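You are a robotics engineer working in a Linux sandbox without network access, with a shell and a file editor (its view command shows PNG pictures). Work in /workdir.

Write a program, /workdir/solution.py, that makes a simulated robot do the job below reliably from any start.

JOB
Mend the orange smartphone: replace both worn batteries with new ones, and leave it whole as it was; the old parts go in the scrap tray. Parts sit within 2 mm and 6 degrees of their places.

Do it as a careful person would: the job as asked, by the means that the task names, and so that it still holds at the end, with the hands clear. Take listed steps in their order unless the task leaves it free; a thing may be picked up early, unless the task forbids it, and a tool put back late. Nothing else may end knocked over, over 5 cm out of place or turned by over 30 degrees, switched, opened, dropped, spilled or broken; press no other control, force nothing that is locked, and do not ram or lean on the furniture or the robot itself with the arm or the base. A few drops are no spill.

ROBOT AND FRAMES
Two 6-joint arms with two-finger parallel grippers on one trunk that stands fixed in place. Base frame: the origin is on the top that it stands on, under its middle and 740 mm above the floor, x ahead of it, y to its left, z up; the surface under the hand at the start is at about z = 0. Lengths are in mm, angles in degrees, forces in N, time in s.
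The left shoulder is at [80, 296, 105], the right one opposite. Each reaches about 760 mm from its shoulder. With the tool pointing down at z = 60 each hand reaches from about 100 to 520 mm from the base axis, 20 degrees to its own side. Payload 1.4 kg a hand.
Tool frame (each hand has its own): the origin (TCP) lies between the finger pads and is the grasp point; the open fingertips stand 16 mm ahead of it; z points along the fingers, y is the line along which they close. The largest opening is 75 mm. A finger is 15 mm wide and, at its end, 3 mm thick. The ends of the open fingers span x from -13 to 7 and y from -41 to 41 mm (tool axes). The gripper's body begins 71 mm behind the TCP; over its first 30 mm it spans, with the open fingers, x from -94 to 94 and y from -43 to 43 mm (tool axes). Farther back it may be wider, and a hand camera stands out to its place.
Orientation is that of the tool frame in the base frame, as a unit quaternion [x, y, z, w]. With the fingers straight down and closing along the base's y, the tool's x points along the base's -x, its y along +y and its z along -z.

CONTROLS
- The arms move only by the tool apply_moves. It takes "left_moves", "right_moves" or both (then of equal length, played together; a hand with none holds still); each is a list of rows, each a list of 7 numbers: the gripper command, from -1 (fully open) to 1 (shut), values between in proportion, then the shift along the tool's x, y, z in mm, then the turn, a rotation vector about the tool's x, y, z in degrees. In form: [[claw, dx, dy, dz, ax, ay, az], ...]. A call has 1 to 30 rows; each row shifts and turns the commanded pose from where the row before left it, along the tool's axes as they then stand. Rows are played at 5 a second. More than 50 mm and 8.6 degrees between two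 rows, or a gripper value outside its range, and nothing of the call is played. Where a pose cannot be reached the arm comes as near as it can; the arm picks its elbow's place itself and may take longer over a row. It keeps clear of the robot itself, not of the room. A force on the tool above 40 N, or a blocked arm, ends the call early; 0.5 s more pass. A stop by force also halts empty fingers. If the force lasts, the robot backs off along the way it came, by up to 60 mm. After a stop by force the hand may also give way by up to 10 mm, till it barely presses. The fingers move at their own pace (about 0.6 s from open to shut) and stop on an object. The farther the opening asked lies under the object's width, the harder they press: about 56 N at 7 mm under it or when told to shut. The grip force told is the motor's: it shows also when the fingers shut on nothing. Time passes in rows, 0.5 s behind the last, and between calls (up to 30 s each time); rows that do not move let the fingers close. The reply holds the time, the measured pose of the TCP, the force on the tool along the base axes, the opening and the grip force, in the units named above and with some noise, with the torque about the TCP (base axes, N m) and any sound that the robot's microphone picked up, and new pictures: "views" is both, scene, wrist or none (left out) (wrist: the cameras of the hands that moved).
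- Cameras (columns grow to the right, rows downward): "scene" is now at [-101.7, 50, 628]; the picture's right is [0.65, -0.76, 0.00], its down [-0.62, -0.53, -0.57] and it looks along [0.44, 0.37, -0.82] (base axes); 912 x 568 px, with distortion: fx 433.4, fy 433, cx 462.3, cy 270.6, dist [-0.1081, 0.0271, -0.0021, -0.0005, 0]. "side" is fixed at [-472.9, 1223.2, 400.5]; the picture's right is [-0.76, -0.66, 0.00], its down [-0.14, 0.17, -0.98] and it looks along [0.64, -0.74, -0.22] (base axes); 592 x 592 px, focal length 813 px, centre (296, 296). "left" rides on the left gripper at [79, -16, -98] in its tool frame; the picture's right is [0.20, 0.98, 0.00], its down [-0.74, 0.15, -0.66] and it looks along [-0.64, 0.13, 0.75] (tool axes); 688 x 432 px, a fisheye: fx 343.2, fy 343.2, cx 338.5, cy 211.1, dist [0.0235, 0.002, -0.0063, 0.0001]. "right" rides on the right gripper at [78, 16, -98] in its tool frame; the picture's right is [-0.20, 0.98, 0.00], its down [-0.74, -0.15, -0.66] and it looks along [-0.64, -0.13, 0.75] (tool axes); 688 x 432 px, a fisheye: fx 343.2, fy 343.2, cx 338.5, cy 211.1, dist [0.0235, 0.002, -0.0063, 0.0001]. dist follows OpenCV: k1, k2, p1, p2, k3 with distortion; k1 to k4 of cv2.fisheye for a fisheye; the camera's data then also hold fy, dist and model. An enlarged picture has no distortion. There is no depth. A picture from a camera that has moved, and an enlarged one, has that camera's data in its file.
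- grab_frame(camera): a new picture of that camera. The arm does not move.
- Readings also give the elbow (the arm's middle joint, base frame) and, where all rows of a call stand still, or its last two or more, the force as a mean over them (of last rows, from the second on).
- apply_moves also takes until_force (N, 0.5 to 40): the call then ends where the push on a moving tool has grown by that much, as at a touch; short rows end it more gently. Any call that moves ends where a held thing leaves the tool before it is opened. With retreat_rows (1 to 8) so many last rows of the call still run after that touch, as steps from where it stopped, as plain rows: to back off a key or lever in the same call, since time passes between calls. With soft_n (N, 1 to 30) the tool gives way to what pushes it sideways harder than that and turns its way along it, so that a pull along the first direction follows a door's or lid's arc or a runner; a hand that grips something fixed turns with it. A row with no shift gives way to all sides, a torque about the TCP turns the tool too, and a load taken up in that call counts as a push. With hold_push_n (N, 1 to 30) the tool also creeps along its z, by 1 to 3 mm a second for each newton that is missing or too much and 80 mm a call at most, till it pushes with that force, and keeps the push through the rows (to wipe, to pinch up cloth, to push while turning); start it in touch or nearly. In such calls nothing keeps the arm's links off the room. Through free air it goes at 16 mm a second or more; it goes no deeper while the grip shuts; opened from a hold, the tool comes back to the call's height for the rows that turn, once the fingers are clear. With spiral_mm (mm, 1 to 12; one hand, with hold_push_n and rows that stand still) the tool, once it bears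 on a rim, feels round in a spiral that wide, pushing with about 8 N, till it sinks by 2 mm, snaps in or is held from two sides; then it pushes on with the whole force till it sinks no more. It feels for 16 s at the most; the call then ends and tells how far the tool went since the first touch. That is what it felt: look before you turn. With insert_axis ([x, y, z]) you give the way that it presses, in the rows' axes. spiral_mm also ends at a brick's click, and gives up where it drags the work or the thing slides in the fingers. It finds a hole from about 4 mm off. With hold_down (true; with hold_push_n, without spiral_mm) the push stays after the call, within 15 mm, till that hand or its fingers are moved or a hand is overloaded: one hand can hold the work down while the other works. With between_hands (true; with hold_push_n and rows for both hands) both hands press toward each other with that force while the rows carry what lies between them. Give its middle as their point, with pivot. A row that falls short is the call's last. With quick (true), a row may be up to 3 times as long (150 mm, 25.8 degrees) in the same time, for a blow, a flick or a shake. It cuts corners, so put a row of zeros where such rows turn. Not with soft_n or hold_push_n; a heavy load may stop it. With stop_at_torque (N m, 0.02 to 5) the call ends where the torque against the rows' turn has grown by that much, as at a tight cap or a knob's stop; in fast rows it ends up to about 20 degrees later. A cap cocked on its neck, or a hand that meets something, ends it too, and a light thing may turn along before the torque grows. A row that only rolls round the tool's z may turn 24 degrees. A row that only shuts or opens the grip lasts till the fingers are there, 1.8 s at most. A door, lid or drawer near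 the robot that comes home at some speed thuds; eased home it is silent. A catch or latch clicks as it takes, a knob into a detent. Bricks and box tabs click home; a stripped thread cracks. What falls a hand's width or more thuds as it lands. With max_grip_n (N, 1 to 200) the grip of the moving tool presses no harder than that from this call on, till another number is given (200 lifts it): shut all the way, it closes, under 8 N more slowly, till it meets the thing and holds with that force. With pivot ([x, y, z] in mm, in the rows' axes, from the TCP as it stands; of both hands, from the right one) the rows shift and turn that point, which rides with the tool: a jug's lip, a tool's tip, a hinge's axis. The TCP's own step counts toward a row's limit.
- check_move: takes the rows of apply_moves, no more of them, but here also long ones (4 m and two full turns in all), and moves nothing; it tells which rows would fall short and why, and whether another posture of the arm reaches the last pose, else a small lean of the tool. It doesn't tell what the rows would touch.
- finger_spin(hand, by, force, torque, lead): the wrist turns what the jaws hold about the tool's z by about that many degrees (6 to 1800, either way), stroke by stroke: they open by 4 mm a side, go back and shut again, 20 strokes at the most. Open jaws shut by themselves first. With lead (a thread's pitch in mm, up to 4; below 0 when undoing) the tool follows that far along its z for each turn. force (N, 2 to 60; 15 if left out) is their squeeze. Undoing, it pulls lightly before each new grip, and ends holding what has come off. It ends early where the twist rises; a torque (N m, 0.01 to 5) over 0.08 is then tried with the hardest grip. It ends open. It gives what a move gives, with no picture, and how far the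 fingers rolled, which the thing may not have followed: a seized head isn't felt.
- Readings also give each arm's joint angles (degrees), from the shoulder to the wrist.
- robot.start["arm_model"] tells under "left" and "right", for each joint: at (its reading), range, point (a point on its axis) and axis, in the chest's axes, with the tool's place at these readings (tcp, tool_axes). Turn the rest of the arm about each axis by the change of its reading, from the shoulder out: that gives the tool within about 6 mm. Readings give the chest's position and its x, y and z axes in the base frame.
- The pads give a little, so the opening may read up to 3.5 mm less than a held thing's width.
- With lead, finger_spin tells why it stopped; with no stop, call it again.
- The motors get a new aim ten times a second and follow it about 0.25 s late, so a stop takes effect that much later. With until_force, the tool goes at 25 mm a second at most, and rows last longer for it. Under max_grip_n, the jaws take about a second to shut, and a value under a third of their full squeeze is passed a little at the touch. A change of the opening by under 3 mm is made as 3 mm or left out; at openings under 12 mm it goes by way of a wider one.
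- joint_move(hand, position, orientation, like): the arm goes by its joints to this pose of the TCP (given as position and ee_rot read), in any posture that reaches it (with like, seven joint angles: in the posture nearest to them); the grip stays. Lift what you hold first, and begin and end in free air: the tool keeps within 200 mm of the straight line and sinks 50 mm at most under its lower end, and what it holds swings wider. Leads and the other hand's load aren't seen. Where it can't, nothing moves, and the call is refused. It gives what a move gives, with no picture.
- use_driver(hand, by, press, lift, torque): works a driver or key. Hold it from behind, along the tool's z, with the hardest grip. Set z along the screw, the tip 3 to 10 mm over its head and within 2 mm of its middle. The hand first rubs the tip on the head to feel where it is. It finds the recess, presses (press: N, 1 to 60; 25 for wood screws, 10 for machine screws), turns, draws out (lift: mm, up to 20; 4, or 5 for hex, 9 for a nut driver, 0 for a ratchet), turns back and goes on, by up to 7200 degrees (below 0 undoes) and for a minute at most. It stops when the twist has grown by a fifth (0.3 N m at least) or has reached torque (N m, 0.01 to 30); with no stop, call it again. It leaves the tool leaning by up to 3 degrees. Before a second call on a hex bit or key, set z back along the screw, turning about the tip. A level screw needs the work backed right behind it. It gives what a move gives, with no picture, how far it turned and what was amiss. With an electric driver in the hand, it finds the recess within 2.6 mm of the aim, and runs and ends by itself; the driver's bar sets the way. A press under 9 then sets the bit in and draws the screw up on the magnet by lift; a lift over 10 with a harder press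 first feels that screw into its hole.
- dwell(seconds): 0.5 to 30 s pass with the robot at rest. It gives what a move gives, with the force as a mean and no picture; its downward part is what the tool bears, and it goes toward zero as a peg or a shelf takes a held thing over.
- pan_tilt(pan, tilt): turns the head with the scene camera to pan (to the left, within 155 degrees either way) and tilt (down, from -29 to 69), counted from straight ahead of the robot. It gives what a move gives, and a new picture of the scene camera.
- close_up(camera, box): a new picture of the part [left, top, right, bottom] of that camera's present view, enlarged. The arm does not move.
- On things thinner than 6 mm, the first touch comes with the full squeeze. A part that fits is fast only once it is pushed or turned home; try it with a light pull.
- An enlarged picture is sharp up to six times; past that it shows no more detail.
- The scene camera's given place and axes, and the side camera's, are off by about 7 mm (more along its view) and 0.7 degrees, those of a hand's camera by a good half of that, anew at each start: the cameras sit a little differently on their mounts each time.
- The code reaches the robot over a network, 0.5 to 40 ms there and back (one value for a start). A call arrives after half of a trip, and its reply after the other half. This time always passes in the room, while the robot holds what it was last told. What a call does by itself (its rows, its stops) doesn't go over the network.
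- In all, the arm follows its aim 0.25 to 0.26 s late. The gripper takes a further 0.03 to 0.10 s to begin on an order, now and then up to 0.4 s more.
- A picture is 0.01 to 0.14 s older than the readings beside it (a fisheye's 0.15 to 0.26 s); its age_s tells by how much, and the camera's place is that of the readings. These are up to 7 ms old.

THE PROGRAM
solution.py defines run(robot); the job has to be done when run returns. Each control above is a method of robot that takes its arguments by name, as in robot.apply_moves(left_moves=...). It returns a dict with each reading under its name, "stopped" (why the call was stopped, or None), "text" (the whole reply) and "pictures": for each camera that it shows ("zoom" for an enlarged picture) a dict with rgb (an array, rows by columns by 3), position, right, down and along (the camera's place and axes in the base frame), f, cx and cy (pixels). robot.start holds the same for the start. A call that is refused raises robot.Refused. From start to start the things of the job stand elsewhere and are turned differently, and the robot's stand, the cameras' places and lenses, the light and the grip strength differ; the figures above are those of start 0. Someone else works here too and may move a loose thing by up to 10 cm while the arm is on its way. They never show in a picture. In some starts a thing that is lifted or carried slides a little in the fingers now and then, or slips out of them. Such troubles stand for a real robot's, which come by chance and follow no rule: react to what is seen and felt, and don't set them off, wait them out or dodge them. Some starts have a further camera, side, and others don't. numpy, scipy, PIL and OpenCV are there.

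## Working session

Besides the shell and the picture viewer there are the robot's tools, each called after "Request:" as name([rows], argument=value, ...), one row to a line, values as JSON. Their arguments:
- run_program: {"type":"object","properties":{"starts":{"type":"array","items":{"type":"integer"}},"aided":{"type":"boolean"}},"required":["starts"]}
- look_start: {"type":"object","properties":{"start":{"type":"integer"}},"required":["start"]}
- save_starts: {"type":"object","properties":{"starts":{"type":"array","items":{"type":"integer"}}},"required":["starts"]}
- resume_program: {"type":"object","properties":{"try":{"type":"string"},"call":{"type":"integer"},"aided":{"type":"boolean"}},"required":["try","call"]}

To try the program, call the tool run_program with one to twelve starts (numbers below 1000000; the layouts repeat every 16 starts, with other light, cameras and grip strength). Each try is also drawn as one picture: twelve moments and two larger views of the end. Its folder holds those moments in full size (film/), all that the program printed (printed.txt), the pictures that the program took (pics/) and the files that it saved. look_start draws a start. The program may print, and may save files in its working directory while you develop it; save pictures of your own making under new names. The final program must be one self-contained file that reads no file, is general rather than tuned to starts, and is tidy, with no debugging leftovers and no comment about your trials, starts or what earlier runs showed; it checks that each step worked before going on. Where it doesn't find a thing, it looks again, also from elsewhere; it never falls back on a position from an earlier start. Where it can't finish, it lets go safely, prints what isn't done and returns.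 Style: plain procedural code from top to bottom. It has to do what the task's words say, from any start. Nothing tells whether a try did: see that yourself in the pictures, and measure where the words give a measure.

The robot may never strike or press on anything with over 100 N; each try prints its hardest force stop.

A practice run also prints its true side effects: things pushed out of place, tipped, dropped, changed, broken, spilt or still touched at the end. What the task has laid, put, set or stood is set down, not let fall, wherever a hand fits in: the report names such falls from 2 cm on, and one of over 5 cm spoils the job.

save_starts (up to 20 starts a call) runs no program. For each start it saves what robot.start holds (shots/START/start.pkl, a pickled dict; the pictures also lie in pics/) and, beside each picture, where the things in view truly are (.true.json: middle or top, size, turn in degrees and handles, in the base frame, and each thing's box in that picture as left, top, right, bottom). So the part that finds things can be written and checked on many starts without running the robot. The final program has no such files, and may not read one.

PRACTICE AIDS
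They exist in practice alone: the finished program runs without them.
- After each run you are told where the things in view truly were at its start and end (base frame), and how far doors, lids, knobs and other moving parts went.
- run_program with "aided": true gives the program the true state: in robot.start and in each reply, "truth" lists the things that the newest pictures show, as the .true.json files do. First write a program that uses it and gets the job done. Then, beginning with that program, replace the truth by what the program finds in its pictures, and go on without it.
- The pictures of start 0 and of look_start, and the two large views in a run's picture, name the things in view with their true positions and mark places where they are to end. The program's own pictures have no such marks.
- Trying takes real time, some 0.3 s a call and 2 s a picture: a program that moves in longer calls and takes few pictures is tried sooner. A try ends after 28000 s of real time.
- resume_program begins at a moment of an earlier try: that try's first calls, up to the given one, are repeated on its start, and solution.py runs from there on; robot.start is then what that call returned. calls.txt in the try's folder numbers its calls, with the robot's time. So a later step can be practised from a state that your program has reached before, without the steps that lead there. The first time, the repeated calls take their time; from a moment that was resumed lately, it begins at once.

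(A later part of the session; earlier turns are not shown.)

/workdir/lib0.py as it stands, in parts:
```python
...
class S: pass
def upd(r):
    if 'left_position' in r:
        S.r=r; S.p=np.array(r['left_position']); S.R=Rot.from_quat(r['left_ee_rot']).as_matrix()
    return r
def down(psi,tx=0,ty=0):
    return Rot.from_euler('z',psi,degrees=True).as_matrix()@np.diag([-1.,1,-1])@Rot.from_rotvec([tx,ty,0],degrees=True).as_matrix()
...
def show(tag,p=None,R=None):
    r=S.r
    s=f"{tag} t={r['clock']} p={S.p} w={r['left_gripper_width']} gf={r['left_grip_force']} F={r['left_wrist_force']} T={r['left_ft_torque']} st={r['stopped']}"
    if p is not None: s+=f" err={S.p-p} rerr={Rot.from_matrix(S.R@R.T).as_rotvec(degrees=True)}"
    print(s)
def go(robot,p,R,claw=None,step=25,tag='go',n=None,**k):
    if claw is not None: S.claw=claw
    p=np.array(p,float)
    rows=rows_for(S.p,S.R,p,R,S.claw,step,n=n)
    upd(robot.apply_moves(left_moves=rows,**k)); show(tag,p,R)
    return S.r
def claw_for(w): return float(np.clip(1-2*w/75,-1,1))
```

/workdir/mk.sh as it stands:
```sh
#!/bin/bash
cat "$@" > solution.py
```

View /workdir/runs/003_start3/pics/018_left.png

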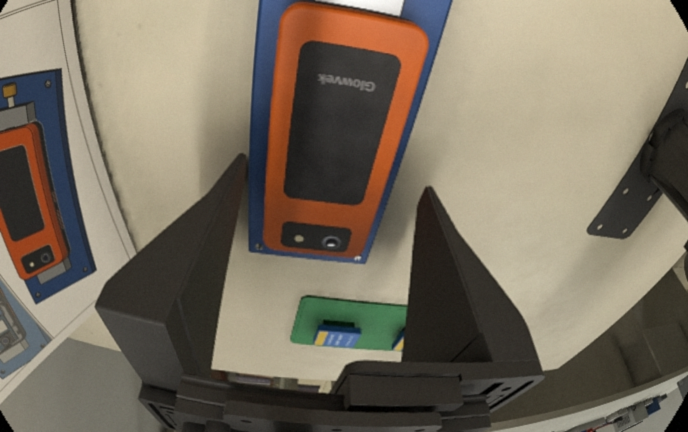

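View /workdir/runs/003_start3/pics/019_zoom.png

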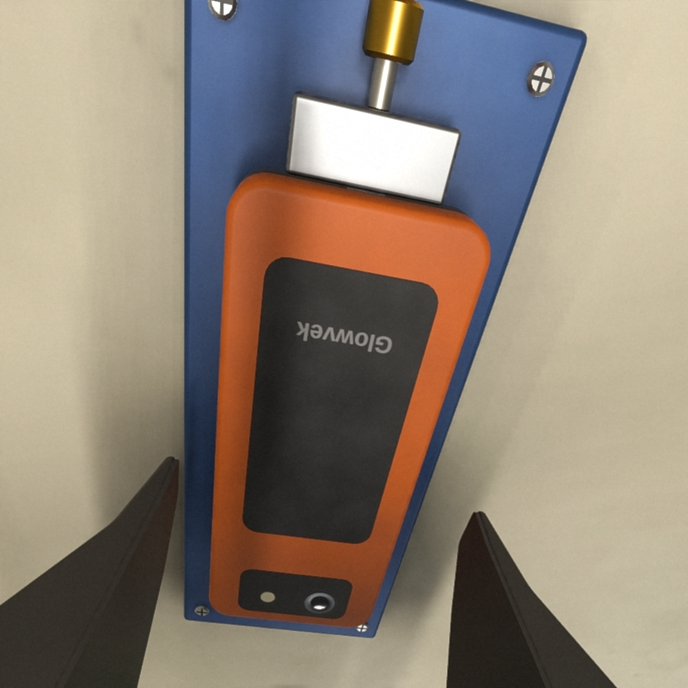

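View /workdir/runs/003_start3/pics/020_side.png

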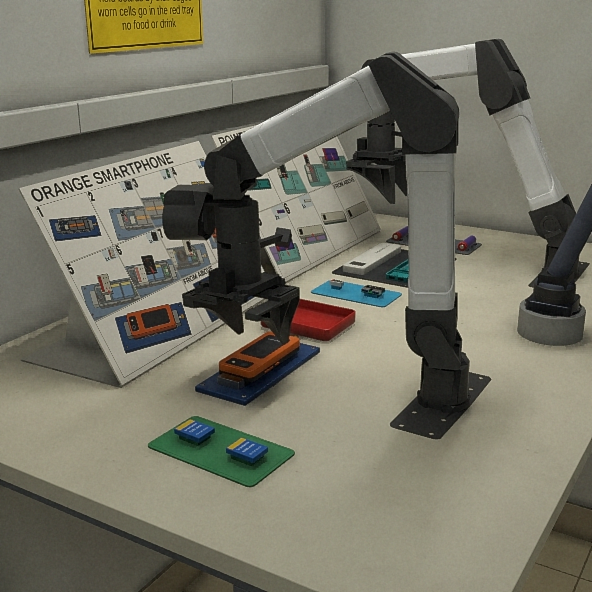

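```bash
cd /workdir; cat > mont.py <<'E'
import sys,cv2,numpy as np,os
out=sys.argv[1]; nc=int(sys.argv[2]); W=int(sys.argv[3]); fs=sys.argv[4:]
ims=[]
for f in fs:
    im=cv2.imread(f); h,w=im.shape[:2]; H=int(W*0.628)
    s=min(W/w,H/h); im=cv2.resize(im,(int(w*s),int(h*s)),interpolation=cv2.INTER_AREA)
    c=np.zeros((H,W,3),np.uint8); c[:im.shape[0],:im.shape[1]]=im
    cv2.putText(c,os.path.basename(f)[:-4],(4,16),0,0.5,(0,255,255),1); ims.append(c)
while len(ims)%nc: ims.append(np.zeros_like(ims[0]))
cv2.imwrite(out,np.vstack([np.hstack(ims[i:i+nc]) for i in range(0,len(ims),nc)]))
E
cd runs/003_start3/pics; python3 /workdir/mont.py /workdir/tmp/a.png 2 688 009_left.png 063_left.png 064_left.png 065_left.png 066_left.png 067_left.png; cat 018_left.json 019_zoom.json
```

```text
{"position": [334.8, 269.2, 165.8], "right": [-0.9792, -0.2031, 0.0067], "down": [-0.149, 0.7401, 0.6559], "along": [-0.1381, 0.6412, -0.7548], "f": 343.2, "cx": 338.5, "cy": 211.1, "fy": 343.2, "dist": [0.0235, 0.002, -0.0063, 0.0001], "model": "fisheye", "age_s": 0.202}{"position": [334.8, 269.2, 165.8], "right": [-0.9792, -0.2031, 0.0066], "down": [-0.1491, 0.7401, 0.6559], "along": [-0.1381, 0.6412, -0.7549], "f": 547.5, "cx": 330.5, "cy": 552.1, "age_s": 0.212}
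```

View /workdir/tmp/a.png

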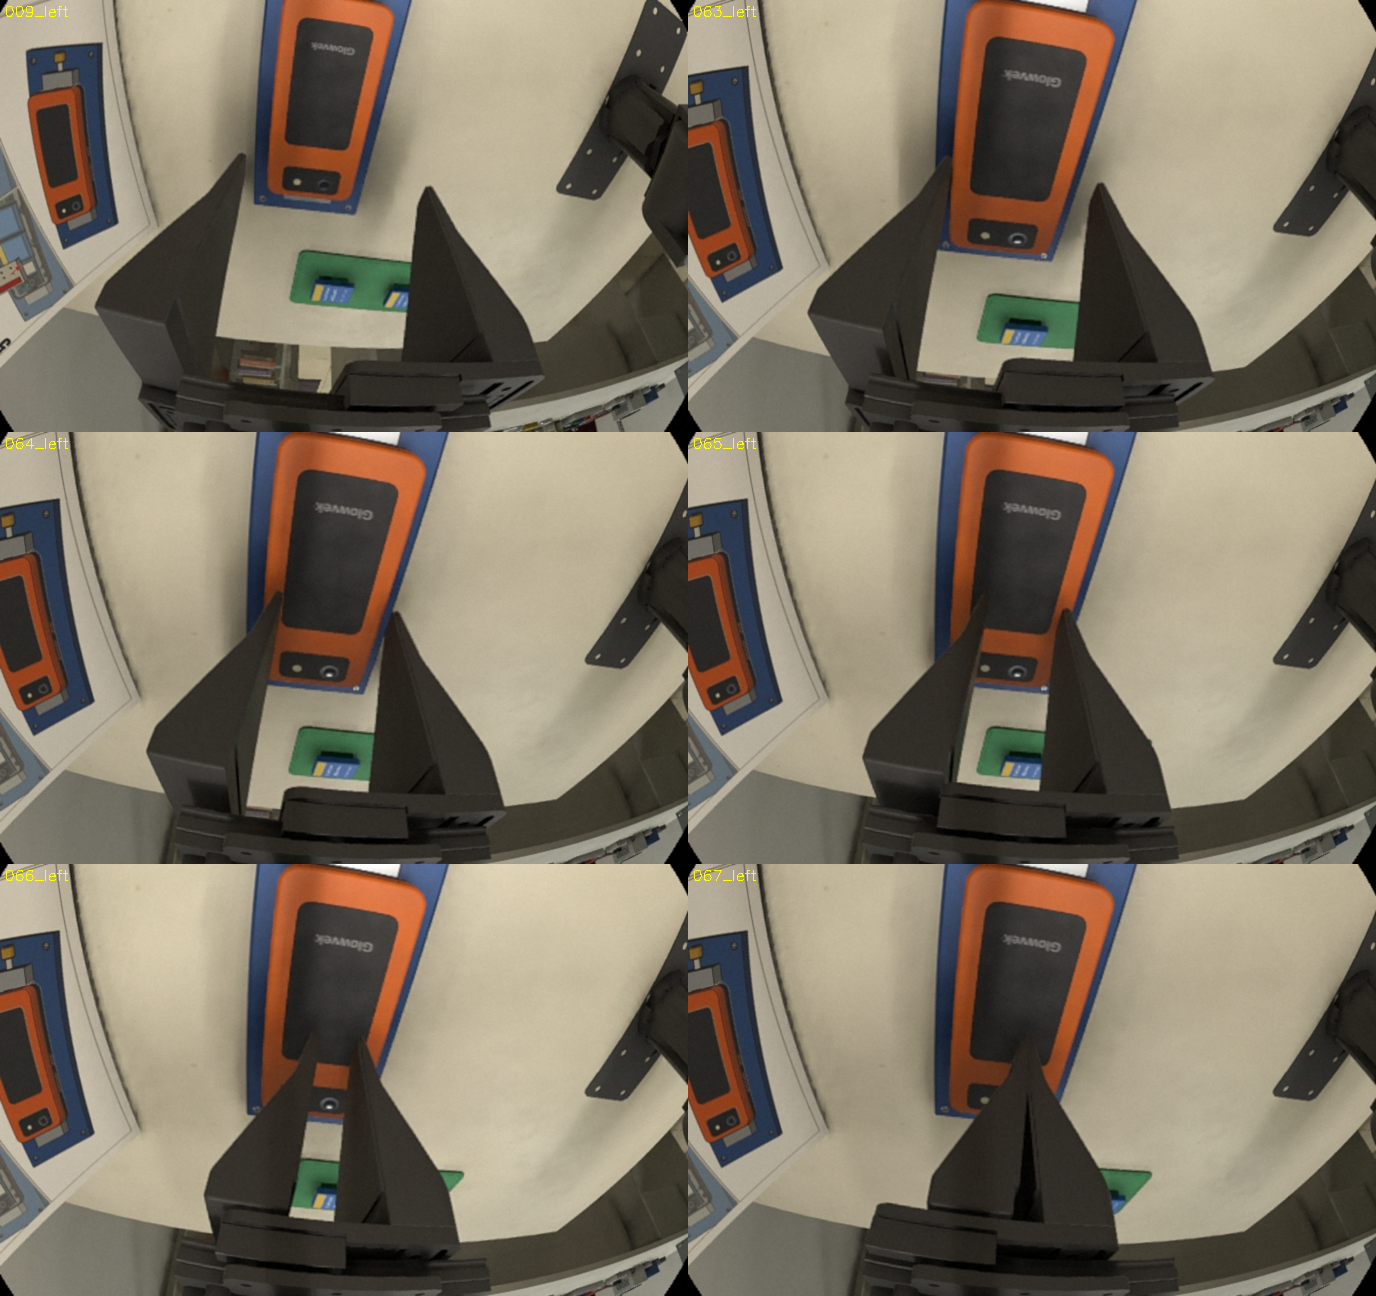

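```bash
cd /workdir; cat >> lib0.py <<'E'
def proj(p, X):
    R=np.array([p['right'],p['down'],p['along']]); c=R@(np.array(X,float)-p['position'])
    x,y=c[0]/c[2],c[1]/c[2]
    if p.get('model')=='radial':
        k1,k2,p1,p2,k3=p['dist']; r2=x*x+y*y; d=1+k1*r2+k2*r2*r2
    elif p.get('model')=='fisheye':
        r=np.hypot(x,y); th=np.arctan(r); k=p['dist']; d=th*(1+k[0]*th**2+k[1]*th**4+k[2]*th**6+k[3]*th**8)/max(r,1e-9)
    else: d=1
    return np.array([p['f']*x*d+p['cx'], p.get('fy',p['f'])*y*d+p['cy']])
def cu(robot,cam,p,X,h,a=1):
    u,v=proj(p,X)
    q=robot.close_up(camera=cam,box=[int(u-h*a),int(v-h),int(u+h*a),int(v+h)])
    return q['pictures']['zoom']
E
cat > e1.py <<'E'
def run(robot):
    upd(robot.start); S.claw=-1; show('start')
    side=robot.start['pictures']['side']; print({k:v for k,v in side.items() if k!='rgb'})
    P=np.array([250,450,230.])
    v=P-side['position']; v/=np.linalg.norm(v)
    z=np.array([0,0,-1.]); z-=v*(z@v); z/=np.linalg.norm(z)
    y=-v; x=np.cross(y,z); R=np.array([x,y,z]).T
    go(robot,[300,400,200],down(20))
    go(robot,P,R); go(robot,P,R)
    cu(robot,'side',side,P-25*z,48)
    go(robot,P,R,claw=1)
    cu(robot,'side',side,P-25*z,48)
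    R=R@Rot.from_euler('z',-90,degrees=True).as_matrix()
    go(robot,P,R,claw=claw_for(40)); go(robot,P,R)
    cu(robot,'side',side,P-25*z,48)
    go(robot,[180,450,120],down(90),claw=-1)
    for w in (75,60,45,30,15,0):
        upd(robot.apply_moves(left_moves=[[claw_for(w),0,0,0,0,0,0]])); show(f'w{w}')
        q=robot.close_up(camera='left',box=[230,60,450,280]); print(q['text'])
    q=robot.close_up(camera='left',box=[300,140,380,220]); print(q['text'])
    for b in ([0,0,688,432],[100,0,588,432],[200,-100,480,200],[280,0,400,120]):
        try:
            q=robot.close_up(camera='left',box=b); z=q['pictures']['zoom']; print(b,q['text'],z['f'],z['cx'],z['cy'],z['rgb'].shape)
        except Exception as e: print(b,e)
E
./mk.sh lib0.py e1.py
```

```text
(no output)
```

Request:
run_program(starts=[3], aided=true)

```text
start 3: the program ran to its end; ended at 14 s after 27 calls; force stops 0; side effects: none; picture: runs/004_start3/film.png
truly, at the start (base frame, mm): blue battery middle [281.0, 550.0, 14.0], turned -93.0 degrees; blue battery middle [201.0, 554.0, 14.0], turned -93.0 degrees; phone cover middle [319.0, 348.0, 29.0], turned -90.0 degrees; scrap tray top [349.0, 163.0, 4.0], turned -90.0 degrees; power bank cover middle [404.0, -188.0, 10.0], turned -90.0 degrees; orange phone leaflet middle [559.0, 286.0, 133.0], turned -87.0 degrees; black work mat middle [354.0, -188.0, 2.0], turned -90.0 degrees; scrap tray middle [349.0, 163.0, 11.0], turned -90.0 degrees; power bank case middle [312.0, -188.0, 10.0], turned -90.0 degrees; power bank leaflet middle [583.0, -188.0, 133.0], turned -90.0 degrees; charge display middle [389.0, -8.0, 14.0], turned -90.0 degrees; small parts mat middle [349.0, -8.0, 5.0], turned -90.0 degrees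; charger board middle [315.0, -8.0, 14.0], turned -90.0 degrees; green parts mat middle [241.0, 552.0, 5.0], turned -93.0 degrees
truly, at the end (base frame, mm): blue battery middle [281.0, 550.0, 14.0], turned -93.0 degrees; blue battery middle [201.0, 554.0, 14.0], turned -93.0 degrees; phone cover middle [319.0, 348.0, 29.0], turned -90.0 degrees; scrap tray top [349.0, 163.0, 4.0], turned -90.0 degrees; power bank cover middle [404.0, -188.0, 10.0], turned -90.0 degrees; black work mat middle [354.0, -188.0, 2.0], turned -90.0 degrees; green parts mat middle [241.0, 552.0, 5.0], turned -93.0 degrees; power bank case middle [312.0, -188.0, 10.0], turned -90.0 degrees; power bank leaflet middle [583.0, -188.0, 133.0], turned -90.0 degrees; charge display middle [389.0, -8.0, 14.0], turned -90.0 degrees; small parts mat middle [349.0, -8.0, 5.0], turned -90.0 degrees; charger board middle [315.0, -8.0, 14.0], turned -90.0 degrees; scrap tray middle [349.0, 163.0, 11.0], turned -90.0 degrees; orange phone leaflet middle [559.0, 286.0, 133.0], turned -87.0 degrees
.2] T=[-0.02, 0.0, 0.02] st=None
{'position': array([-274.5, 1225.9,  509. ]), 'right': array([-0.86, -0.52,  0.  ]), 'down': array([-0.18,  0.3 , -0.94]), 'along': array([ 0.48, -0.8 , -0.35]), 'f': 813.3, 'cx': 296.0, 'cy': 296.0, 'age_s': 0.029}
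go t=1.6 p=[335.3 365.6 171.1] w=74.9 gf=0.0 F=[2.8, 1.4, 1.1] T=[0.0, 0.01, 0.01] st=None err=[ 35.3 -34.4 -28.9] rerr=[ 0.11  0.02 -6.79]
go t=2.3 p=[330.  367.6 173.3] w=74.9 gf=0.1 F=[1.2, -0.4, -0.3] T=[0.0, 0.0, -0.02] st=None err=[ 80.  -82.4 -56.7] rerr=[-14.84  -6.89 -20.07]
go t=3.0 p=[327.6 371.2 173.8] w=74.9 gf=0.1 F=[0.6, 0.1, 0.3] T=[-0.03, -0.02, 0.01] st=None err=[ 77.6 -78.8 -56.2] rerr=[-14.12  -6.42 -19.35]
go t=4.2 p=[324.3 373.4 174.2] w=0.0 gf=36.6 F=[-0.2, 0.4, 0.2] T=[0.01, 0.03, -0.01] st=None err=[ 74.3 -76.6 -55.8] rerr=[-13.79  -6.28 -18.77]
go t=5.8 p=[304.6 394.5 186.8] w=39.9 gf=0.2 F=[0.9, 0.6, 1.4] T=[0.0, 0.01, -0.02] st=None err=[ 54.6 -55.5 -43.2] rerr=[-11.99   5.83 -77.99]
go t=6.7 p=[296.  401.1 190. ] w=39.9 gf=0.0 F=[1.6, 1.4, 0.0] T=[-0.01, 0.01, 0.03] st=None err=[ 46.  -48.9 -40. ] rerr=[-10.25   4.56 -67.95]
go t=8.5 p=[179.1 453.1 122.1] w=74.9 gf=0.0 F=[0.8, 0.3, 0.9] T=[0.03, 0.01, -0.02] st=None err=[-0.9  3.1  2.1] rerr=[0.24 0.57 0.32]
w75 t=9.2 p=[178.1 452.4 121.1] w=74.9 gf=0.2 F=[0.9, 0.1, 0.1] T=[0.01, -0.04, 0.01] st=None
2.83 times; it has an f, cx and cy of its own
w60 t=10.2 p=[177.8 452.5 121.2] w=60.1 gf=0.1 F=[-1.0, -1.3, -0.5] T=[0.01, 0.05, 0.02] st=None
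2.83 times; it has an f, cx and cy of its own
w45 t=11.1 p=[178.3 452.1 121.1] w=44.9 gf=0.1 F=[-0.2, 0.4, 0.1] T=[-0.01, -0.01, -0.01] st=None
2.83 times; it has an f, cx and cy of its own
w30 t=12.0 p=[178.2 452.2 121.1] w=30.0 gf=0.1 F=[0.7, 0.1, -0.7] T=[0.01, 0.02, 0.04] st=None
2.83 times; it has an f, cx and cy of its own
w15 t=13.0 p=[178.2 452.2 121.1] w=14.9 gf=0.1 F=[-0.6, -0.2, 0.9] T=[-0.02, -0.01, 0.0] st=None
2.83 times; it has an f, cx and cy of its own
w0 t=13.9 p=[178.2 452.2 121.1] w=0.0 gf=39.4 F=[-0.3, 0.1, -0.7] T=[-0.02, -0.01, -0.01] st=None
2.83 times; it has an f, cx and cy of its own
7.48 times; it has an f, cx and cy of its own
[0, 0, 688, 432] 0.47 times; it has an f, cx and cy of its own 160.4 343.9 343.9 (688, 688, 3)
[100, 0, 588, 432] 0.98 times; it has an f, cx and cy of its own 337.3 332.2 334.1 (688, 688, 3)
[200, -100, 480, 200] -100 is not a number from 0 to 432
[280, 0, 400, 120] 4.60 times; it has an f, cx and cy of its own 1579.4 335.8 1116.2 (688, 688, 3)
```

```bash
cd /workdir/runs/004_start3/pics; ls *.png; python3 /workdir/mont.py /workdir/tmp/a.png 3 900 $(ls *zoom.png | head -3) ; python3 - <<'E'
import cv2,numpy as np,glob
fs=sorted(glob.glob('*zoom.png'))
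ims=[cv2.resize(cv2.imread(f),(600,600)) for f in [fs[i] for i in (0,1,2,3,6,9)]]
cv2.imwrite('/workdir/tmp/a.png',np.vstack([np.hstack(ims[:3]),np.hstack(ims[3:])]))
E
```

```text
000_left.png
000_right.png
000_scene.png
000_side.png
004_zoom.png
006_zoom.png
010_zoom.png
013_zoom.png
015_zoom.png
018_zoom.png
020_zoom.png
022_zoom.png
024_zoom.png
025_zoom.png
026_zoom.png
027_zoom.png
028_zoom.png
```

View /workdir/tmp/a.png

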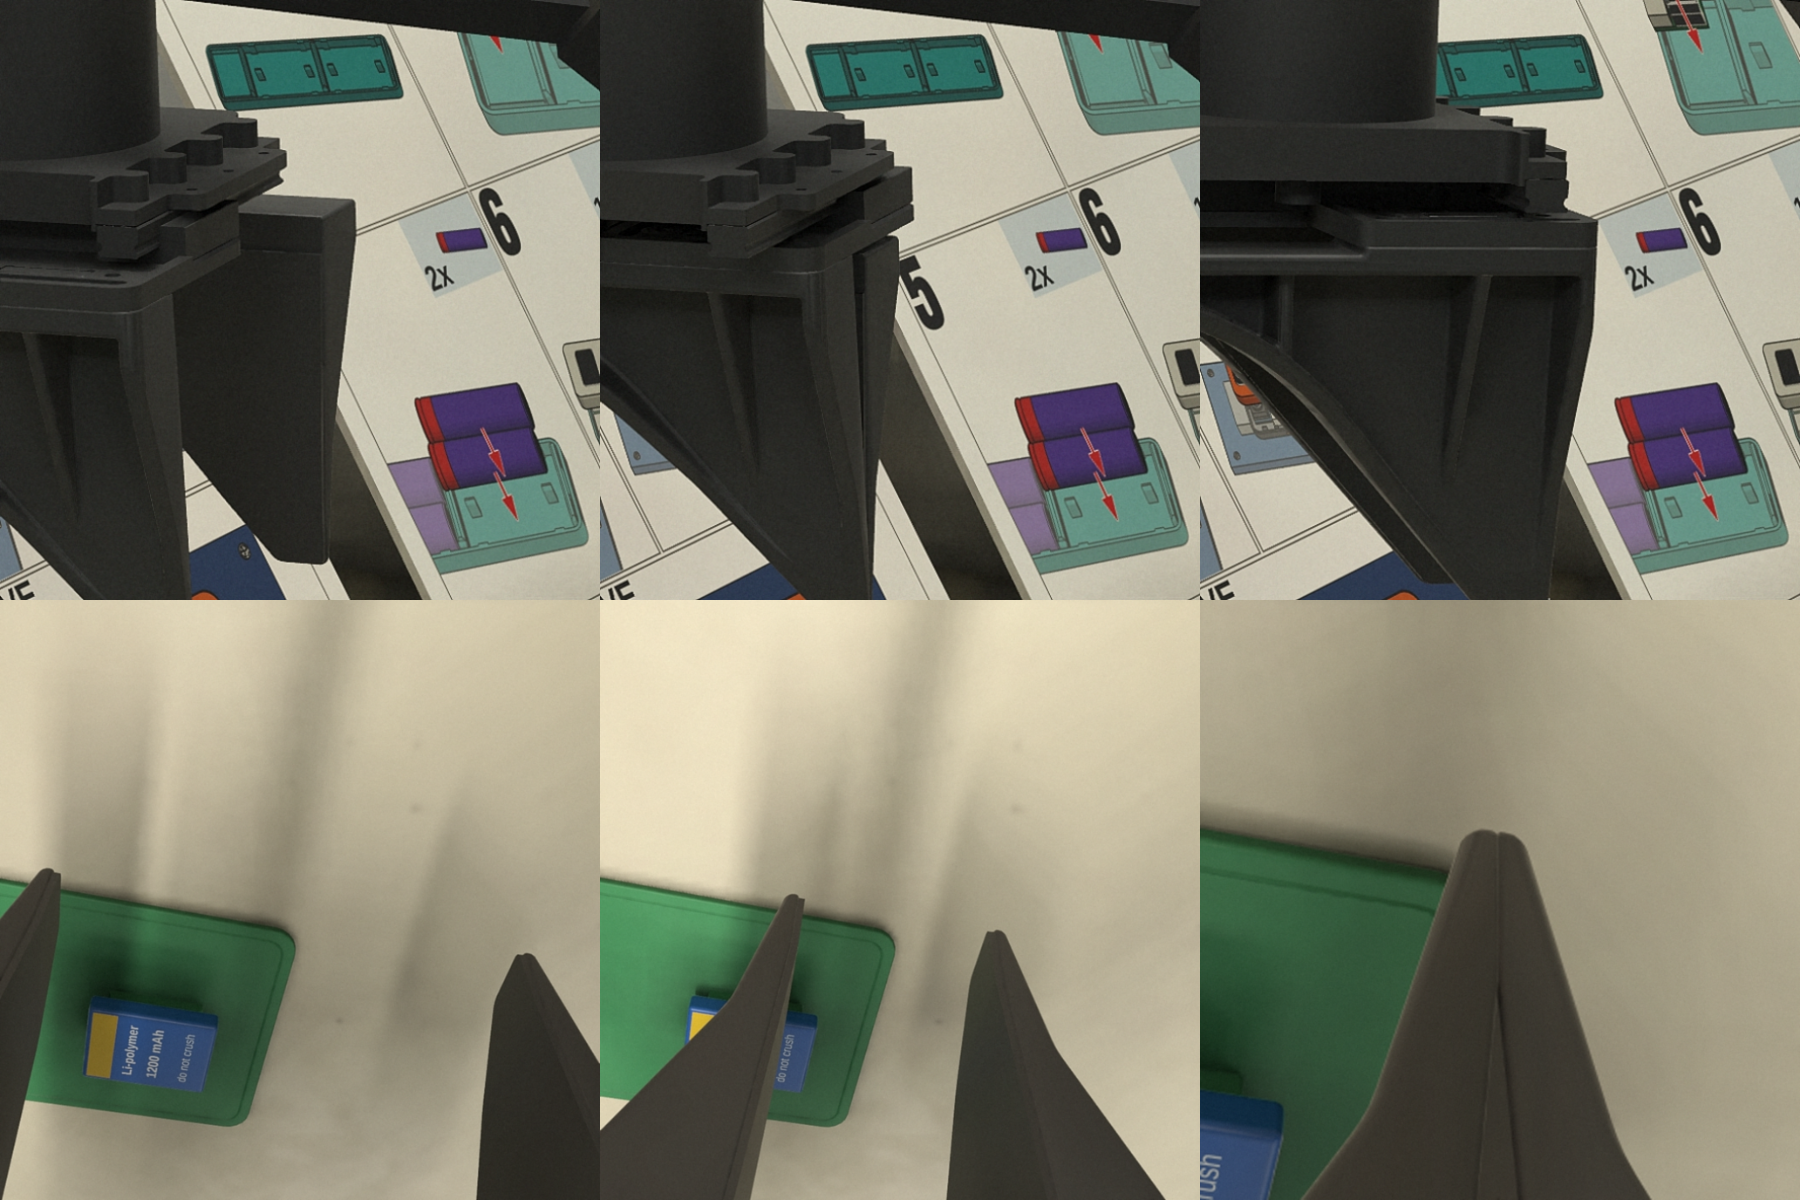

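```bash
cd /workdir; cat > dev.py <<'E'
import json,cv2,numpy as np
from scipy.spatial.transform import Rotation as Rot
np.set_printoptions(precision=2,suppress=True,linewidth=200)
def load(f):
    p=json.load(open(f[:-4]+'.json')); p={k:(np.array(v) if isinstance(v,list) else v) for k,v in p.items()}
    p['rgb']=cv2.imread(f)[:,:,::-1].copy(); return p
def back(p,uv,z):
    d=p['right']*(uv[0]-p['cx'])/p['f']+p['down']*(uv[1]-p['cy'])/p['f']+p['along']
    return p['position']+d*(z-p['position'][2])/d[2]
E
python3 - <<'E'
from dev import *
p=load('runs/002_start1/pics/009_zoom.png')
for n,uv,z in [('pl',(303,128),8),('pl',(143,283),8),('pl',(675,556),8),('pl',(815,375),8),('plb',(145,298),0),('sc',(307,146),8),('sc',(177,274),8),('sc',(663,524),8),('sc',(780,371),8),('flash',(348,184),34),('lens',(313,221),34)]:
    print(n,back(p,uv,z)-[369,398,0])
p=load('runs/003_start3/pics/019_zoom.png')
for n,uv,z in [('pl',(583,33),8),('pl',(186,618),8),('pl',(376,637),8),('sc',(541,79),8),('sc',(222,5),8),('sc',(202,610),8),('sc',(362,628),8),('flash',(268,597),34),('lens',(319,602),34)]:
    print(n,back(p,uv,z)-[319,348,0])
E
```

```text
pl [42.64 96.43  8.  ]
pl [-39.98  95.78   8.  ]
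pl [ -36.38 -100.55    8.  ]
pl [  43.61 -101.14    8.  ]
plb [-39.4   96.54   0.  ]
sc [36.63 90.02  8.  ]
sc [-31.16  89.23   8.  ]
sc [-28.8  -91.73   8.  ]
sc [ 39.13 -91.37   8.  ]
flash [10.7  51.09 34.  ]
lens [-7.98 50.5  34.  ]
pl [-35.7  -96.51   8.  ]
pl [ 39.64 103.73   8.  ]
pl [-42.86  99.9    8.  ]
sc [-30.34 -87.94   8.  ]
sc [ 38.71 -85.3    8.  ]
sc [33.24 97.38  8.  ]
sc [-35.35  95.29   8.  ]
flash [ 8.56 57.36 34.  ]
lens [-9.06 56.35 34.  ]
```

```bash
cd /workdir; cat >> lib0.py <<'E'
def rel(robot,d,n=1,claw=None,tag='rel',rot=(0,0,0),**k):
    if claw is not None: S.claw=claw
    d=S.R.T@np.array(d,float)/n; w=S.R.T@np.array(rot,float)/n
    upd(robot.apply_moves(left_moves=[[S.claw]+[float(x) for x in d]+[float(x) for x in w]]*n,**k)); show(tag)
    if 'sound' in S.r['text']: print([l for l in S.r['text'].split('\n') if 'sound' in l])
    return S.r
def truth(r):
    for t in r.get('truth',[]):
        if 'power' in t['name'] or 'leaflet' in t['name'] or ' mat' in t['name']: continue
        print('   ',t)
E
cat > e1.py <<'E'
def run(robot):
    upd(robot.start); S.claw=-1; show('start')
    go(robot,[319,353,100],down(91.5),claw=claw_for(30))
    go(robot,[319,353,62],down(91.5))
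    robot.close_up(camera='left',box=[180,0,500,320])
    rel(robot,[0,0,-25],n=25,until_force=4,tag='touch'); print(S.r['text'])
    robot.close_up(camera='left',box=[180,0,500,320])
    zt=S.p[2]
    rel(robot,[0,0,0],n=3)
    rel(robot,[0,0,12],n=3)
    rel(robot,[0,0,0],claw=-1)
    go(robot,[319,353,zt-6],down(91.5),n=5)
    robot.close_up(camera='left',box=[180,0,500,320])
    rel(robot,[0,0,0],claw=1,max_grip_n=25,tag='grip'); print(S.r['text'])
    robot.close_up(camera='left',box=[180,0,500,320])
    for i in range(10): rel(robot,[0,0,2],tag='lift')
    robot.close_up(camera='left',box=[180,0,500,320])
    rel(robot,[0,0,40],n=4)
    rel(robot,[-110,100,0],n=10)
    r=robot.grab_frame(camera='scene'); truth(r)
    cu(robot,'scene',r['pictures']['scene'],[319,348,25],45,1.5)
    robot.grab_frame(camera='left')
E
./mk.sh lib0.py e1.py
```

```text
(no output)
```

Request:
run_program(starts=[3], aided=true)

```text
start 3: the program ran to its end; ended at 26 s after 28 calls; force stops 0; side effects: rp cover is still touched; picture: runs/005_start3/film.png
truly, at the start (base frame, mm): blue battery middle [281.0, 550.0, 14.0], turned -93.0 degrees; blue battery middle [201.0, 554.0, 14.0], turned -93.0 degrees; phone cover middle [319.0, 348.0, 29.0], turned -90.0 degrees; scrap tray top [349.0, 163.0, 4.0], turned -90.0 degrees; power bank cover middle [404.0, -188.0, 10.0], turned -90.0 degrees; orange phone leaflet middle [559.0, 286.0, 133.0], turned -87.0 degrees; black work mat middle [354.0, -188.0, 2.0], turned -90.0 degrees; scrap tray middle [349.0, 163.0, 11.0], turned -90.0 degrees; power bank case middle [312.0, -188.0, 10.0], turned -90.0 degrees; power bank leaflet middle [583.0, -188.0, 133.0], turned -90.0 degrees; charge display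 middle [389.0, -8.0, 14.0], turned -90.0 degrees; small parts mat middle [349.0, -8.0, 5.0], turned -90.0 degrees; charger board middle [315.0, -8.0, 14.0], turned -90.0 degrees; green parts mat middle [241.0, 552.0, 5.0], turned -93.0 degrees
truly, at the end (base frame, mm): blue battery middle [281.0, 550.0, 14.0], turned -93.0 degrees; blue battery middle [201.0, 554.0, 14.0], turned -93.0 degrees; camera module middle [310.0, 401.0, 27.0], turned -90.0 degrees; charging board middle [319.0, 295.0, 25.0], turned -90.0 degrees; connector shield middle [319.0, 375.0, 26.0], turned -90.0 degrees; charging coil middle [319.0, 337.0, 26.0], turned -90.0 degrees; speaker module middle [319.0, 301.0, 26.0], turned -90.0 degrees; phone cover middle [209.0, 444.0, 86.0], turned -90.0 degrees; worn battery middle [319.0, 355.0, 26.0], turned -90.0 degrees; worn battery middle [319.0, 322.0, 26.0], turned -90.0 degrees; scrap tray top [349.0, 163.0, 4.0], turned -90.0 degrees; green parts mat middle [241.0, 552.0, 5.0], turned -93.0 degrees; power bank cover middle [404.0, -188.0, 10.0], turned -90.0 degrees; black work mat middle [354.0, -188.0, 2.0], turned -90.0 degrees; power bank case middle [312.0, -188.0, 10.0], turned -90.0 degrees; power bank leaflet middle [583.0, -188.0, 133.0], turned -90.0 degrees
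e
lift t=17.0 p=[320.3 353.9  50.2] w=57.1 gf=23.8 F=[0.1, -0.9, -4.3] T=[0.0, 0.01, 0.04] st=None
lift t=17.8 p=[319.9 353.5  53.3] w=57.1 gf=23.9 F=[-0.1, -0.7, -0.6] T=[-0.02, -0.03, 0.0] st=None
lift t=18.5 p=[318.4 352.4  55.6] w=57.1 gf=23.6 F=[-0.5, 0.1, -1.5] T=[0.02, 0.01, 0.01] st=None
lift t=19.2 p=[318.9 352.5  57.2] w=57.1 gf=24.2 F=[-0.8, 0.1, -1.7] T=[-0.03, -0.03, -0.02] st=None
lift t=19.9 p=[318.9 353.   59.3] w=57.1 gf=23.8 F=[-0.9, 0.4, -0.8] T=[0.01, -0.03, 0.02] st=None
lift t=20.6 p=[319.2 353.3  61.6] w=57.1 gf=23.3 F=[-0.1, -0.6, -0.6] T=[0.0, 0.01, -0.01] st=None
lift t=21.3 p=[318.7 352.4  63.8] w=57.1 gf=23.4 F=[-0.7, -0.4, -0.7] T=[0.0, -0.04, -0.01] st=None
lift t=22.1 p=[318.9 353.2  64.8] w=57.1 gf=23.7 F=[0.0, -1.2, -0.2] T=[0.05, -0.01, -0.01] st=None
rel t=23.4 p=[318.2 352.6 105.3] w=57.1 gf=23.7 F=[0.5, -0.2, -0.8] T=[0.0, -0.06, 0.02] st=None
rel t=25.9 p=[209.8 453.7 108.1] w=57.1 gf=23.5 F=[-0.2, 0.4, 0.2] T=[0.0, 0.0, -0.02] st=None
    {'name': 'blue battery', 'centre': [281.0, 550.0, 14.0], 'size': [30.0, 40.0, 7.0], 'yaw': -93.0, 'tilt': 0, 'foot_top_z': [10.0, 17.0]}
    {'name': 'blue battery', 'centre': [201.0, 554.0, 14.0], 'size': [30.0, 40.0, 7.0], 'yaw': -93.0, 'tilt': 0, 'foot_top_z': [10.0, 17.0]}
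    {'name': 'camera module', 'centre': [310.0, 401.0, 27.0], 'size': [14.0, 14.0, 7.0], 'yaw': -90.0, 'tilt': 0, 'foot_top_z': [24.0, 31.0]}
    {'name': 'connector shield', 'centre': [319.0, 375.0, 26.0], 'size': [30.0, 48.0, 8.0], 'yaw': -90.0, 'tilt': 0, 'foot_top_z': [22.0, 31.0]}
    {'name': 'charging coil', 'centre': [319.0, 337.0, 26.0], 'size': [36.0, 48.0, 8.0], 'yaw': -90.0, 'tilt': 0, 'foot_top_z': [22.0, 31.0]}
    {'name': 'speaker module', 'centre': [319.0, 301.0, 26.0], 'size': [26.0, 48.0, 8.0], 'yaw': -90.0, 'tilt': 0, 'foot_top_z': [22.0, 31.0]}
    {'name': 'phone cover', 'centre': [209.0, 444.0, 86.0], 'size': [132.0, 58.0, 10.0], 'yaw': -90.0, 'tilt': 2, 'foot_top_z': [79.0, 93.0]}
    {'name': 'worn battery', 'centre': [319.0, 355.0, 26.0], 'size': [30.0, 40.0, 7.0], 'yaw': -90.0, 'tilt': 0, 'foot_top_z': [22.0, 29.0]}
    {'name': 'worn battery', 'centre': [319.0, 322.0, 26.0], 'size': [30.0, 40.0, 7.0], 'yaw': -90.0, 'tilt': 0, 'foot_top_z': [22.0, 29.0]}
    {'name': 'scrap tray', 'top': [349.0, 163.0, 4.0], 'size': [92.0, 122.0], 'yaw': -90.0}
    {'name': 'charge display', 'centre': [389.0, -8.0, 14.0], 'size': [12.0, 24.0, 8.0], 'yaw': -90.0, 'tilt': 0, 'foot_top_z': [10.0, 18.0]}
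```

```bash
cd /workdir; grep -v '^right_\|^chest\|^head' runs/005_start3/printed.txt | head -50; ls runs/005_start3/pics/*.png; cat runs/005_start3/calls.txt | tr '\n' ';'; cd runs/005_start3/pics;  python3 - <<'E'
import cv2,numpy as np,glob
fs=sorted(glob.glob('*zoom.png'))
ims=[cv2.resize(cv2.imread(f),(600,600)) for f in fs[:6]]
cv2.imwrite('/workdir/tmp/a.png',np.vstack([np.hstack(ims[:3]),np.hstack(ims[3:])]))
cv2.imwrite('/workdir/tmp/b.png',cv2.resize(cv2.imread(fs[-1]),None,fx=1.6,fy=1.6,interpolation=cv2.INTER_CUBIC))
E
```

```text
start t=0.0 p=[397.2 297.1 123.4] w=74.9 gf=0.1 F=[0.5, -0.4, 0.2] T=[-0.02, 0.0, 0.02] st=None
go t=3.5 p=[319.1 353.   99.8] w=30.4 gf=0.0 F=[0.6, 0.4, -0.1] T=[0.01, 0.0, 0.03] st=None err=[ 0.1  0.  -0.2] rerr=[-0.08  0.08 -0.53]
go t=4.4 p=[319.3 351.8  65. ] w=30.4 gf=0.1 F=[0.8, -0.2, -0.2] T=[0.0, 0.02, -0.03] st=None err=[ 0.3 -1.2  3. ] rerr=[ 0.17 -0.32  0.44]
touch t=8.4 p=[320.6 353.1  51.6] w=30.4 gf=0.0 F=[0.5, -0.1, 0.6] T=[-0.02, -0.03, -0.02] st=stopped in row 18 (left hand): the force on the tool changed by as much as was asked; the commanded pose now lies on the row's line, as far along as the tool got
clock: 8.4
left_position: [320.6, 353.1, 51.6]
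left_ee_rot: [0.719, -0.695, 0.001, -0.004]
left_wrist_force: [0.5, -0.1, 0.6]
left_ft_torque: [-0.02, -0.03, -0.02]
left_gripper_width: 30.4
left_grip_force: 0.0
left_joint angles: [-20.5, 3.2, 0.0, 118.2, 58.2, 90.0, 71.5]
left_elbow: [91.9, 311.9, 369.1]
left joints allow a turn about the tool's z of: [200.0, -40.0]
stopped in row 18 (left hand): the force on the tool changed by as much as was asked; the commanded pose now lies on the row's line, as far along as the tool got
rel t=9.6 p=[320.5 353.5  51.7] w=30.4 gf=0.2 F=[0.0, 0.0, -0.8] T=[0.0, 0.04, 0.01] st=None
rel t=10.7 p=[318.5 351.6  59.6] w=30.4 gf=0.1 F=[-0.2, 0.6, -0.5] T=[0.01, 0.0, -0.02] st=None
rel t=11.8 p=[319.3 352.   60.5] w=74.9 gf=0.0 F=[-0.1, 0.3, -0.4] T=[0.0, 0.0, 0.03] st=None
go t=13.3 p=[318.7 353.8  50.3] w=74.9 gf=0.1 F=[0.2, -0.4, 0.2] T=[0.0, 0.0, -0.04] st=None err=[-0.3  0.8  4.7] rerr=[ 0.41 -0.24  0.12]
grip t=14.9 p=[321.  354.5  49.8] w=57.1 gf=23.5 F=[0.1, -0.5, 0.1] T=[0.02, -0.06, 0.1] st=None
clock: 14.9
left_position: [321.0, 354.5, 49.8]
left_ee_rot: [0.717, -0.697, 0.004, -0.007]
left_wrist_force: [0.1, -0.5, 0.1]
left_mean force: [0.0, -0.2, 0.43]
left_ft_torque: [0.02, -0.06, 0.1]
left_gripper_width: 57.1
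left_grip_force: 23.5
left_joint angles: [-20.8, 3.0, 0.0, 118.9, 57.1, 90.0, 70.9]
left_elbow: [92.1, 312.1, 369.0]
left joints allow a turn about the tool's z of: [200.0, -40.0]
lift t=15.6 p=[321.2 353.9  50. ] w=57.1 gf=23.7 F=[0.1, -0.4, -0.4] T=[0.0, -0.07, -0.01] st=None
lift t=16.3 p=[320.3 353.9  50.2] w=57.1 gf=24.2 F=[0.3, -0.2, -3.0] T=[-0.03, 0.04, 0.02] st=None
lift t=17.0 p=[320.3 353.9  50.2] w=57.1 gf=23.8 F=[0.1, -0.9, -4.3] T=[0.0, 0.01, 0.04] st=None
lift t=17.8 p=[319.9 353.5  53.3] w=57.1 gf=23.9 F=[-0.1, -0.7, -0.6] T=[-0.02, -0.03, 0.0] st=None
lift t=18.5 p=[318.4 352.4  55.6] w=57.1 gf=23.6 F=[-0.5, 0.1, -1.5] T=[0.02, 0.01, 0.01] st=None
lift t=19.2 p=[318.9 352.5  57.2] w=57.1 gf=24.2 F=[-0.8, 0.1, -1.7] T=[-0.03, -0.03, -0.02] st=None
lift t=19.9 p=[318.9 353.   59.3] w=57.1 gf=23.8 F=[-0.9, 0.4, -0.8] T=[0.01, -0.03, 0.02] st=None
lift t=20.6 p=[319.2 353.3  61.6] w=57.1 gf=23.3 F=[-0.1, -0.6, -0.6] T=[0.0, 0.01, -0.01] st=None
lift t=21.3 p=[318.7 352.4  63.8] w=57.1 gf=23.4 F=[-0.7, -0.4, -0.7] T=[0.0, -0.04, -0.01] st=None
lift t=22.1 p=[318.9 353.2  64.8] w=57.1 gf=23.7 F=[0.0, -1.2, -0.2] T=[0.05, -0.01, -0.01] st=None
rel t=23.4 p=[318.2 352.6 105.3] w=57.1 gf=23.7 F=[0.5, -0.2, -0.8] T=[0.0, -0.06, 0.02] st=None
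rel t=25.9 p=[209.8 453.7 108.1] w=57.1 gf=23.5 F=[-0.2, 0.4, 0.2] T=[0.0, 0.0, -0.02] st=None
    {'name': 'blue battery', 'centre': [281.0, 550.0, 14.0], 'size': [30.0, 40.0, 7.0], 'yaw': -93.0, 'tilt': 0, 'foot_top_z': [10.0, 17.0]}
    {'name': 'blue battery', 'centre': [201.0, 554.0, 14.0], 'size': [30.0, 40.0, 7.0], 'yaw': -93.0, 'tilt': 0, 'foot_top_z': [10.0, 17.0]}
    {'name': 'camera module', 'centre': [310.0, 401.0, 27.0], 'size': [14.0, 14.0, 7.0], 'yaw': -90.0, 'tilt': 0, 'foot_top_z': [24.0, 31.0]}
    {'name': 'connector shield', 'centre': [319.0, 375.0, 26.0], 'size': [30.0, 48.0, 8.0], 'yaw': -90.0, 'tilt': 0, 'foot_top_z': [22.0, 31.0]}
    {'name': 'charging coil', 'centre': [319.0, 337.0, 26.0], 'size': [36.0, 48.0, 8.0], 'yaw': -90.0, 'tilt': 0, 'foot_top_z': [22.0, 31.0]}
    {'name': 'speaker module', 'centre': [319.0, 301.0, 26.0], 'size': [26.0, 48.0, 8.0], 'yaw': -90.0, 'tilt': 0, 'foot_top_z': [22.0, 31.0]}
    {'name': 'phone cover', 'centre': [209.0, 444.0, 86.0], 'size': [132.0, 58.0, 10.0], 'yaw': -90.0, 'tilt': 2, 'foot_top_z': [79.0, 93.0]}
runs/005_start3/pics/000_left.png
runs/005_start3/pics/000_right.png
runs/005_start3/pics/000_scene.png
runs/005_start3/pics/000_side.png
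runs/005_start3/pics/003_zoom.png
runs/005_start3/pics/006_zoom.png
runs/005_start3/pics/011_zoom.png
runs/005_start3/pics/014_zoom.png
runs/005_start3/pics/026_zoom.png
runs/005_start3/pics/030_scene.png
runs/005_start3/pics/031_zoom.png
runs/005_start3/pics/032_left.png
1 3.5 s apply_moves;2 4.4 s apply_moves;3 4.4 s close_up;4 8.4 s apply_moves;5 8.4 s close_up;6 9.6 s apply_moves;7 10.7 s apply_moves;8 11.8 s apply_moves;9 13.3 s apply_moves;10 13.3 s close_up;11 14.9 s apply_moves;12 14.9 s close_up;13 15.6 s apply_moves;14 16.3 s apply_moves;15 17.0 s apply_moves;16 17.8 s apply_moves;17 18.5 s apply_moves;18 19.2 s apply_moves;19 19.9 s apply_moves;20 20.6 s apply_moves;21 21.3 s apply_moves;22 22.1 s apply_moves;23 22.1 s close_up;24 23.4 s apply_moves;25 25.9 s apply_moves;26 25.9 s grab_frame;27 25.9 s close_up;28 25.9 s grab_frame;
```

View /workdir/tmp/b.png

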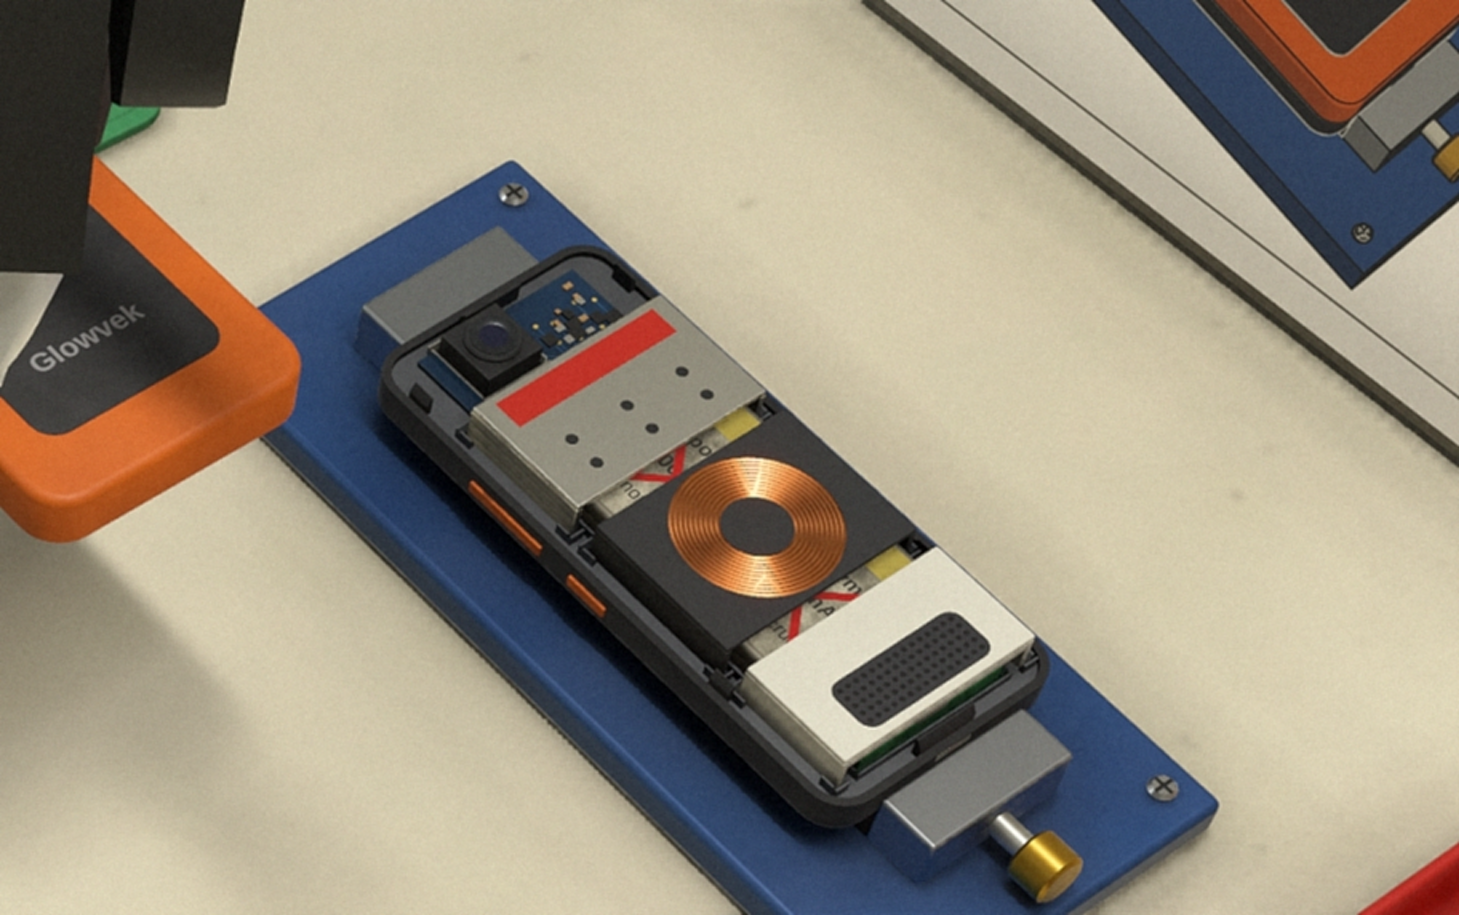

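```bash
cd /workdir; cat >> lib0.py <<'E'
LOG=[]
def snap(robot,box=(180,0,500,320),tag=''):
    q=robot.close_up(camera='left',box=list(box)); z=q['pictures']['zoom']
    LOG.append(dict(tag=tag,pic=z,r={k:v for k,v in S.r.items() if k.startswith('left_')}))
    return z
def dump(n='log.pkl'): pickle.dump(LOG,open(n,'wb'))
E
cat > e1.py <<'E'
def run(robot):
    upd(robot.start); S.claw=1; 
    rel(robot,[0,0,0])
    go(robot,[190,330,90],down(80))
    go(robot,[190,200,50],down(45))
    snap(robot,tag='cover_held')
    rel(robot,[0,0,-40],n=20,until_force=3,tag='touch')
    rel(robot,[0,0,0],claw=-1)
    rel(robot,[0,0,40],n=4)
    snap(robot,tag='cover_parked')
    go(robot,[250,300,100],down(90))
    for p,psi,tx,ty in [((319,353,70),90,0,0),((319,380,60),90,0,0),((319,310,60),90,0,0),((319,400,100),90,0,0),((319,420,80),90,0,20),((340,400,90),60,0,10),((300,380,90),110,0,0),((380,348,100),0,0,0),((360,348,70),0,0,10),((340,330,80),-45,0,0),((319,300,90),-80,0,0)]:
        go(robot,p,down(psi,tx,ty)); go(robot,p,down(psi,tx,ty))
        snap(robot,(140,0,540,400) if abs(psi)<50 else (180,0,500,320),tag='open')
    dump()
E
./mk.sh lib0.py e1.py
```

```text
(no output)
```

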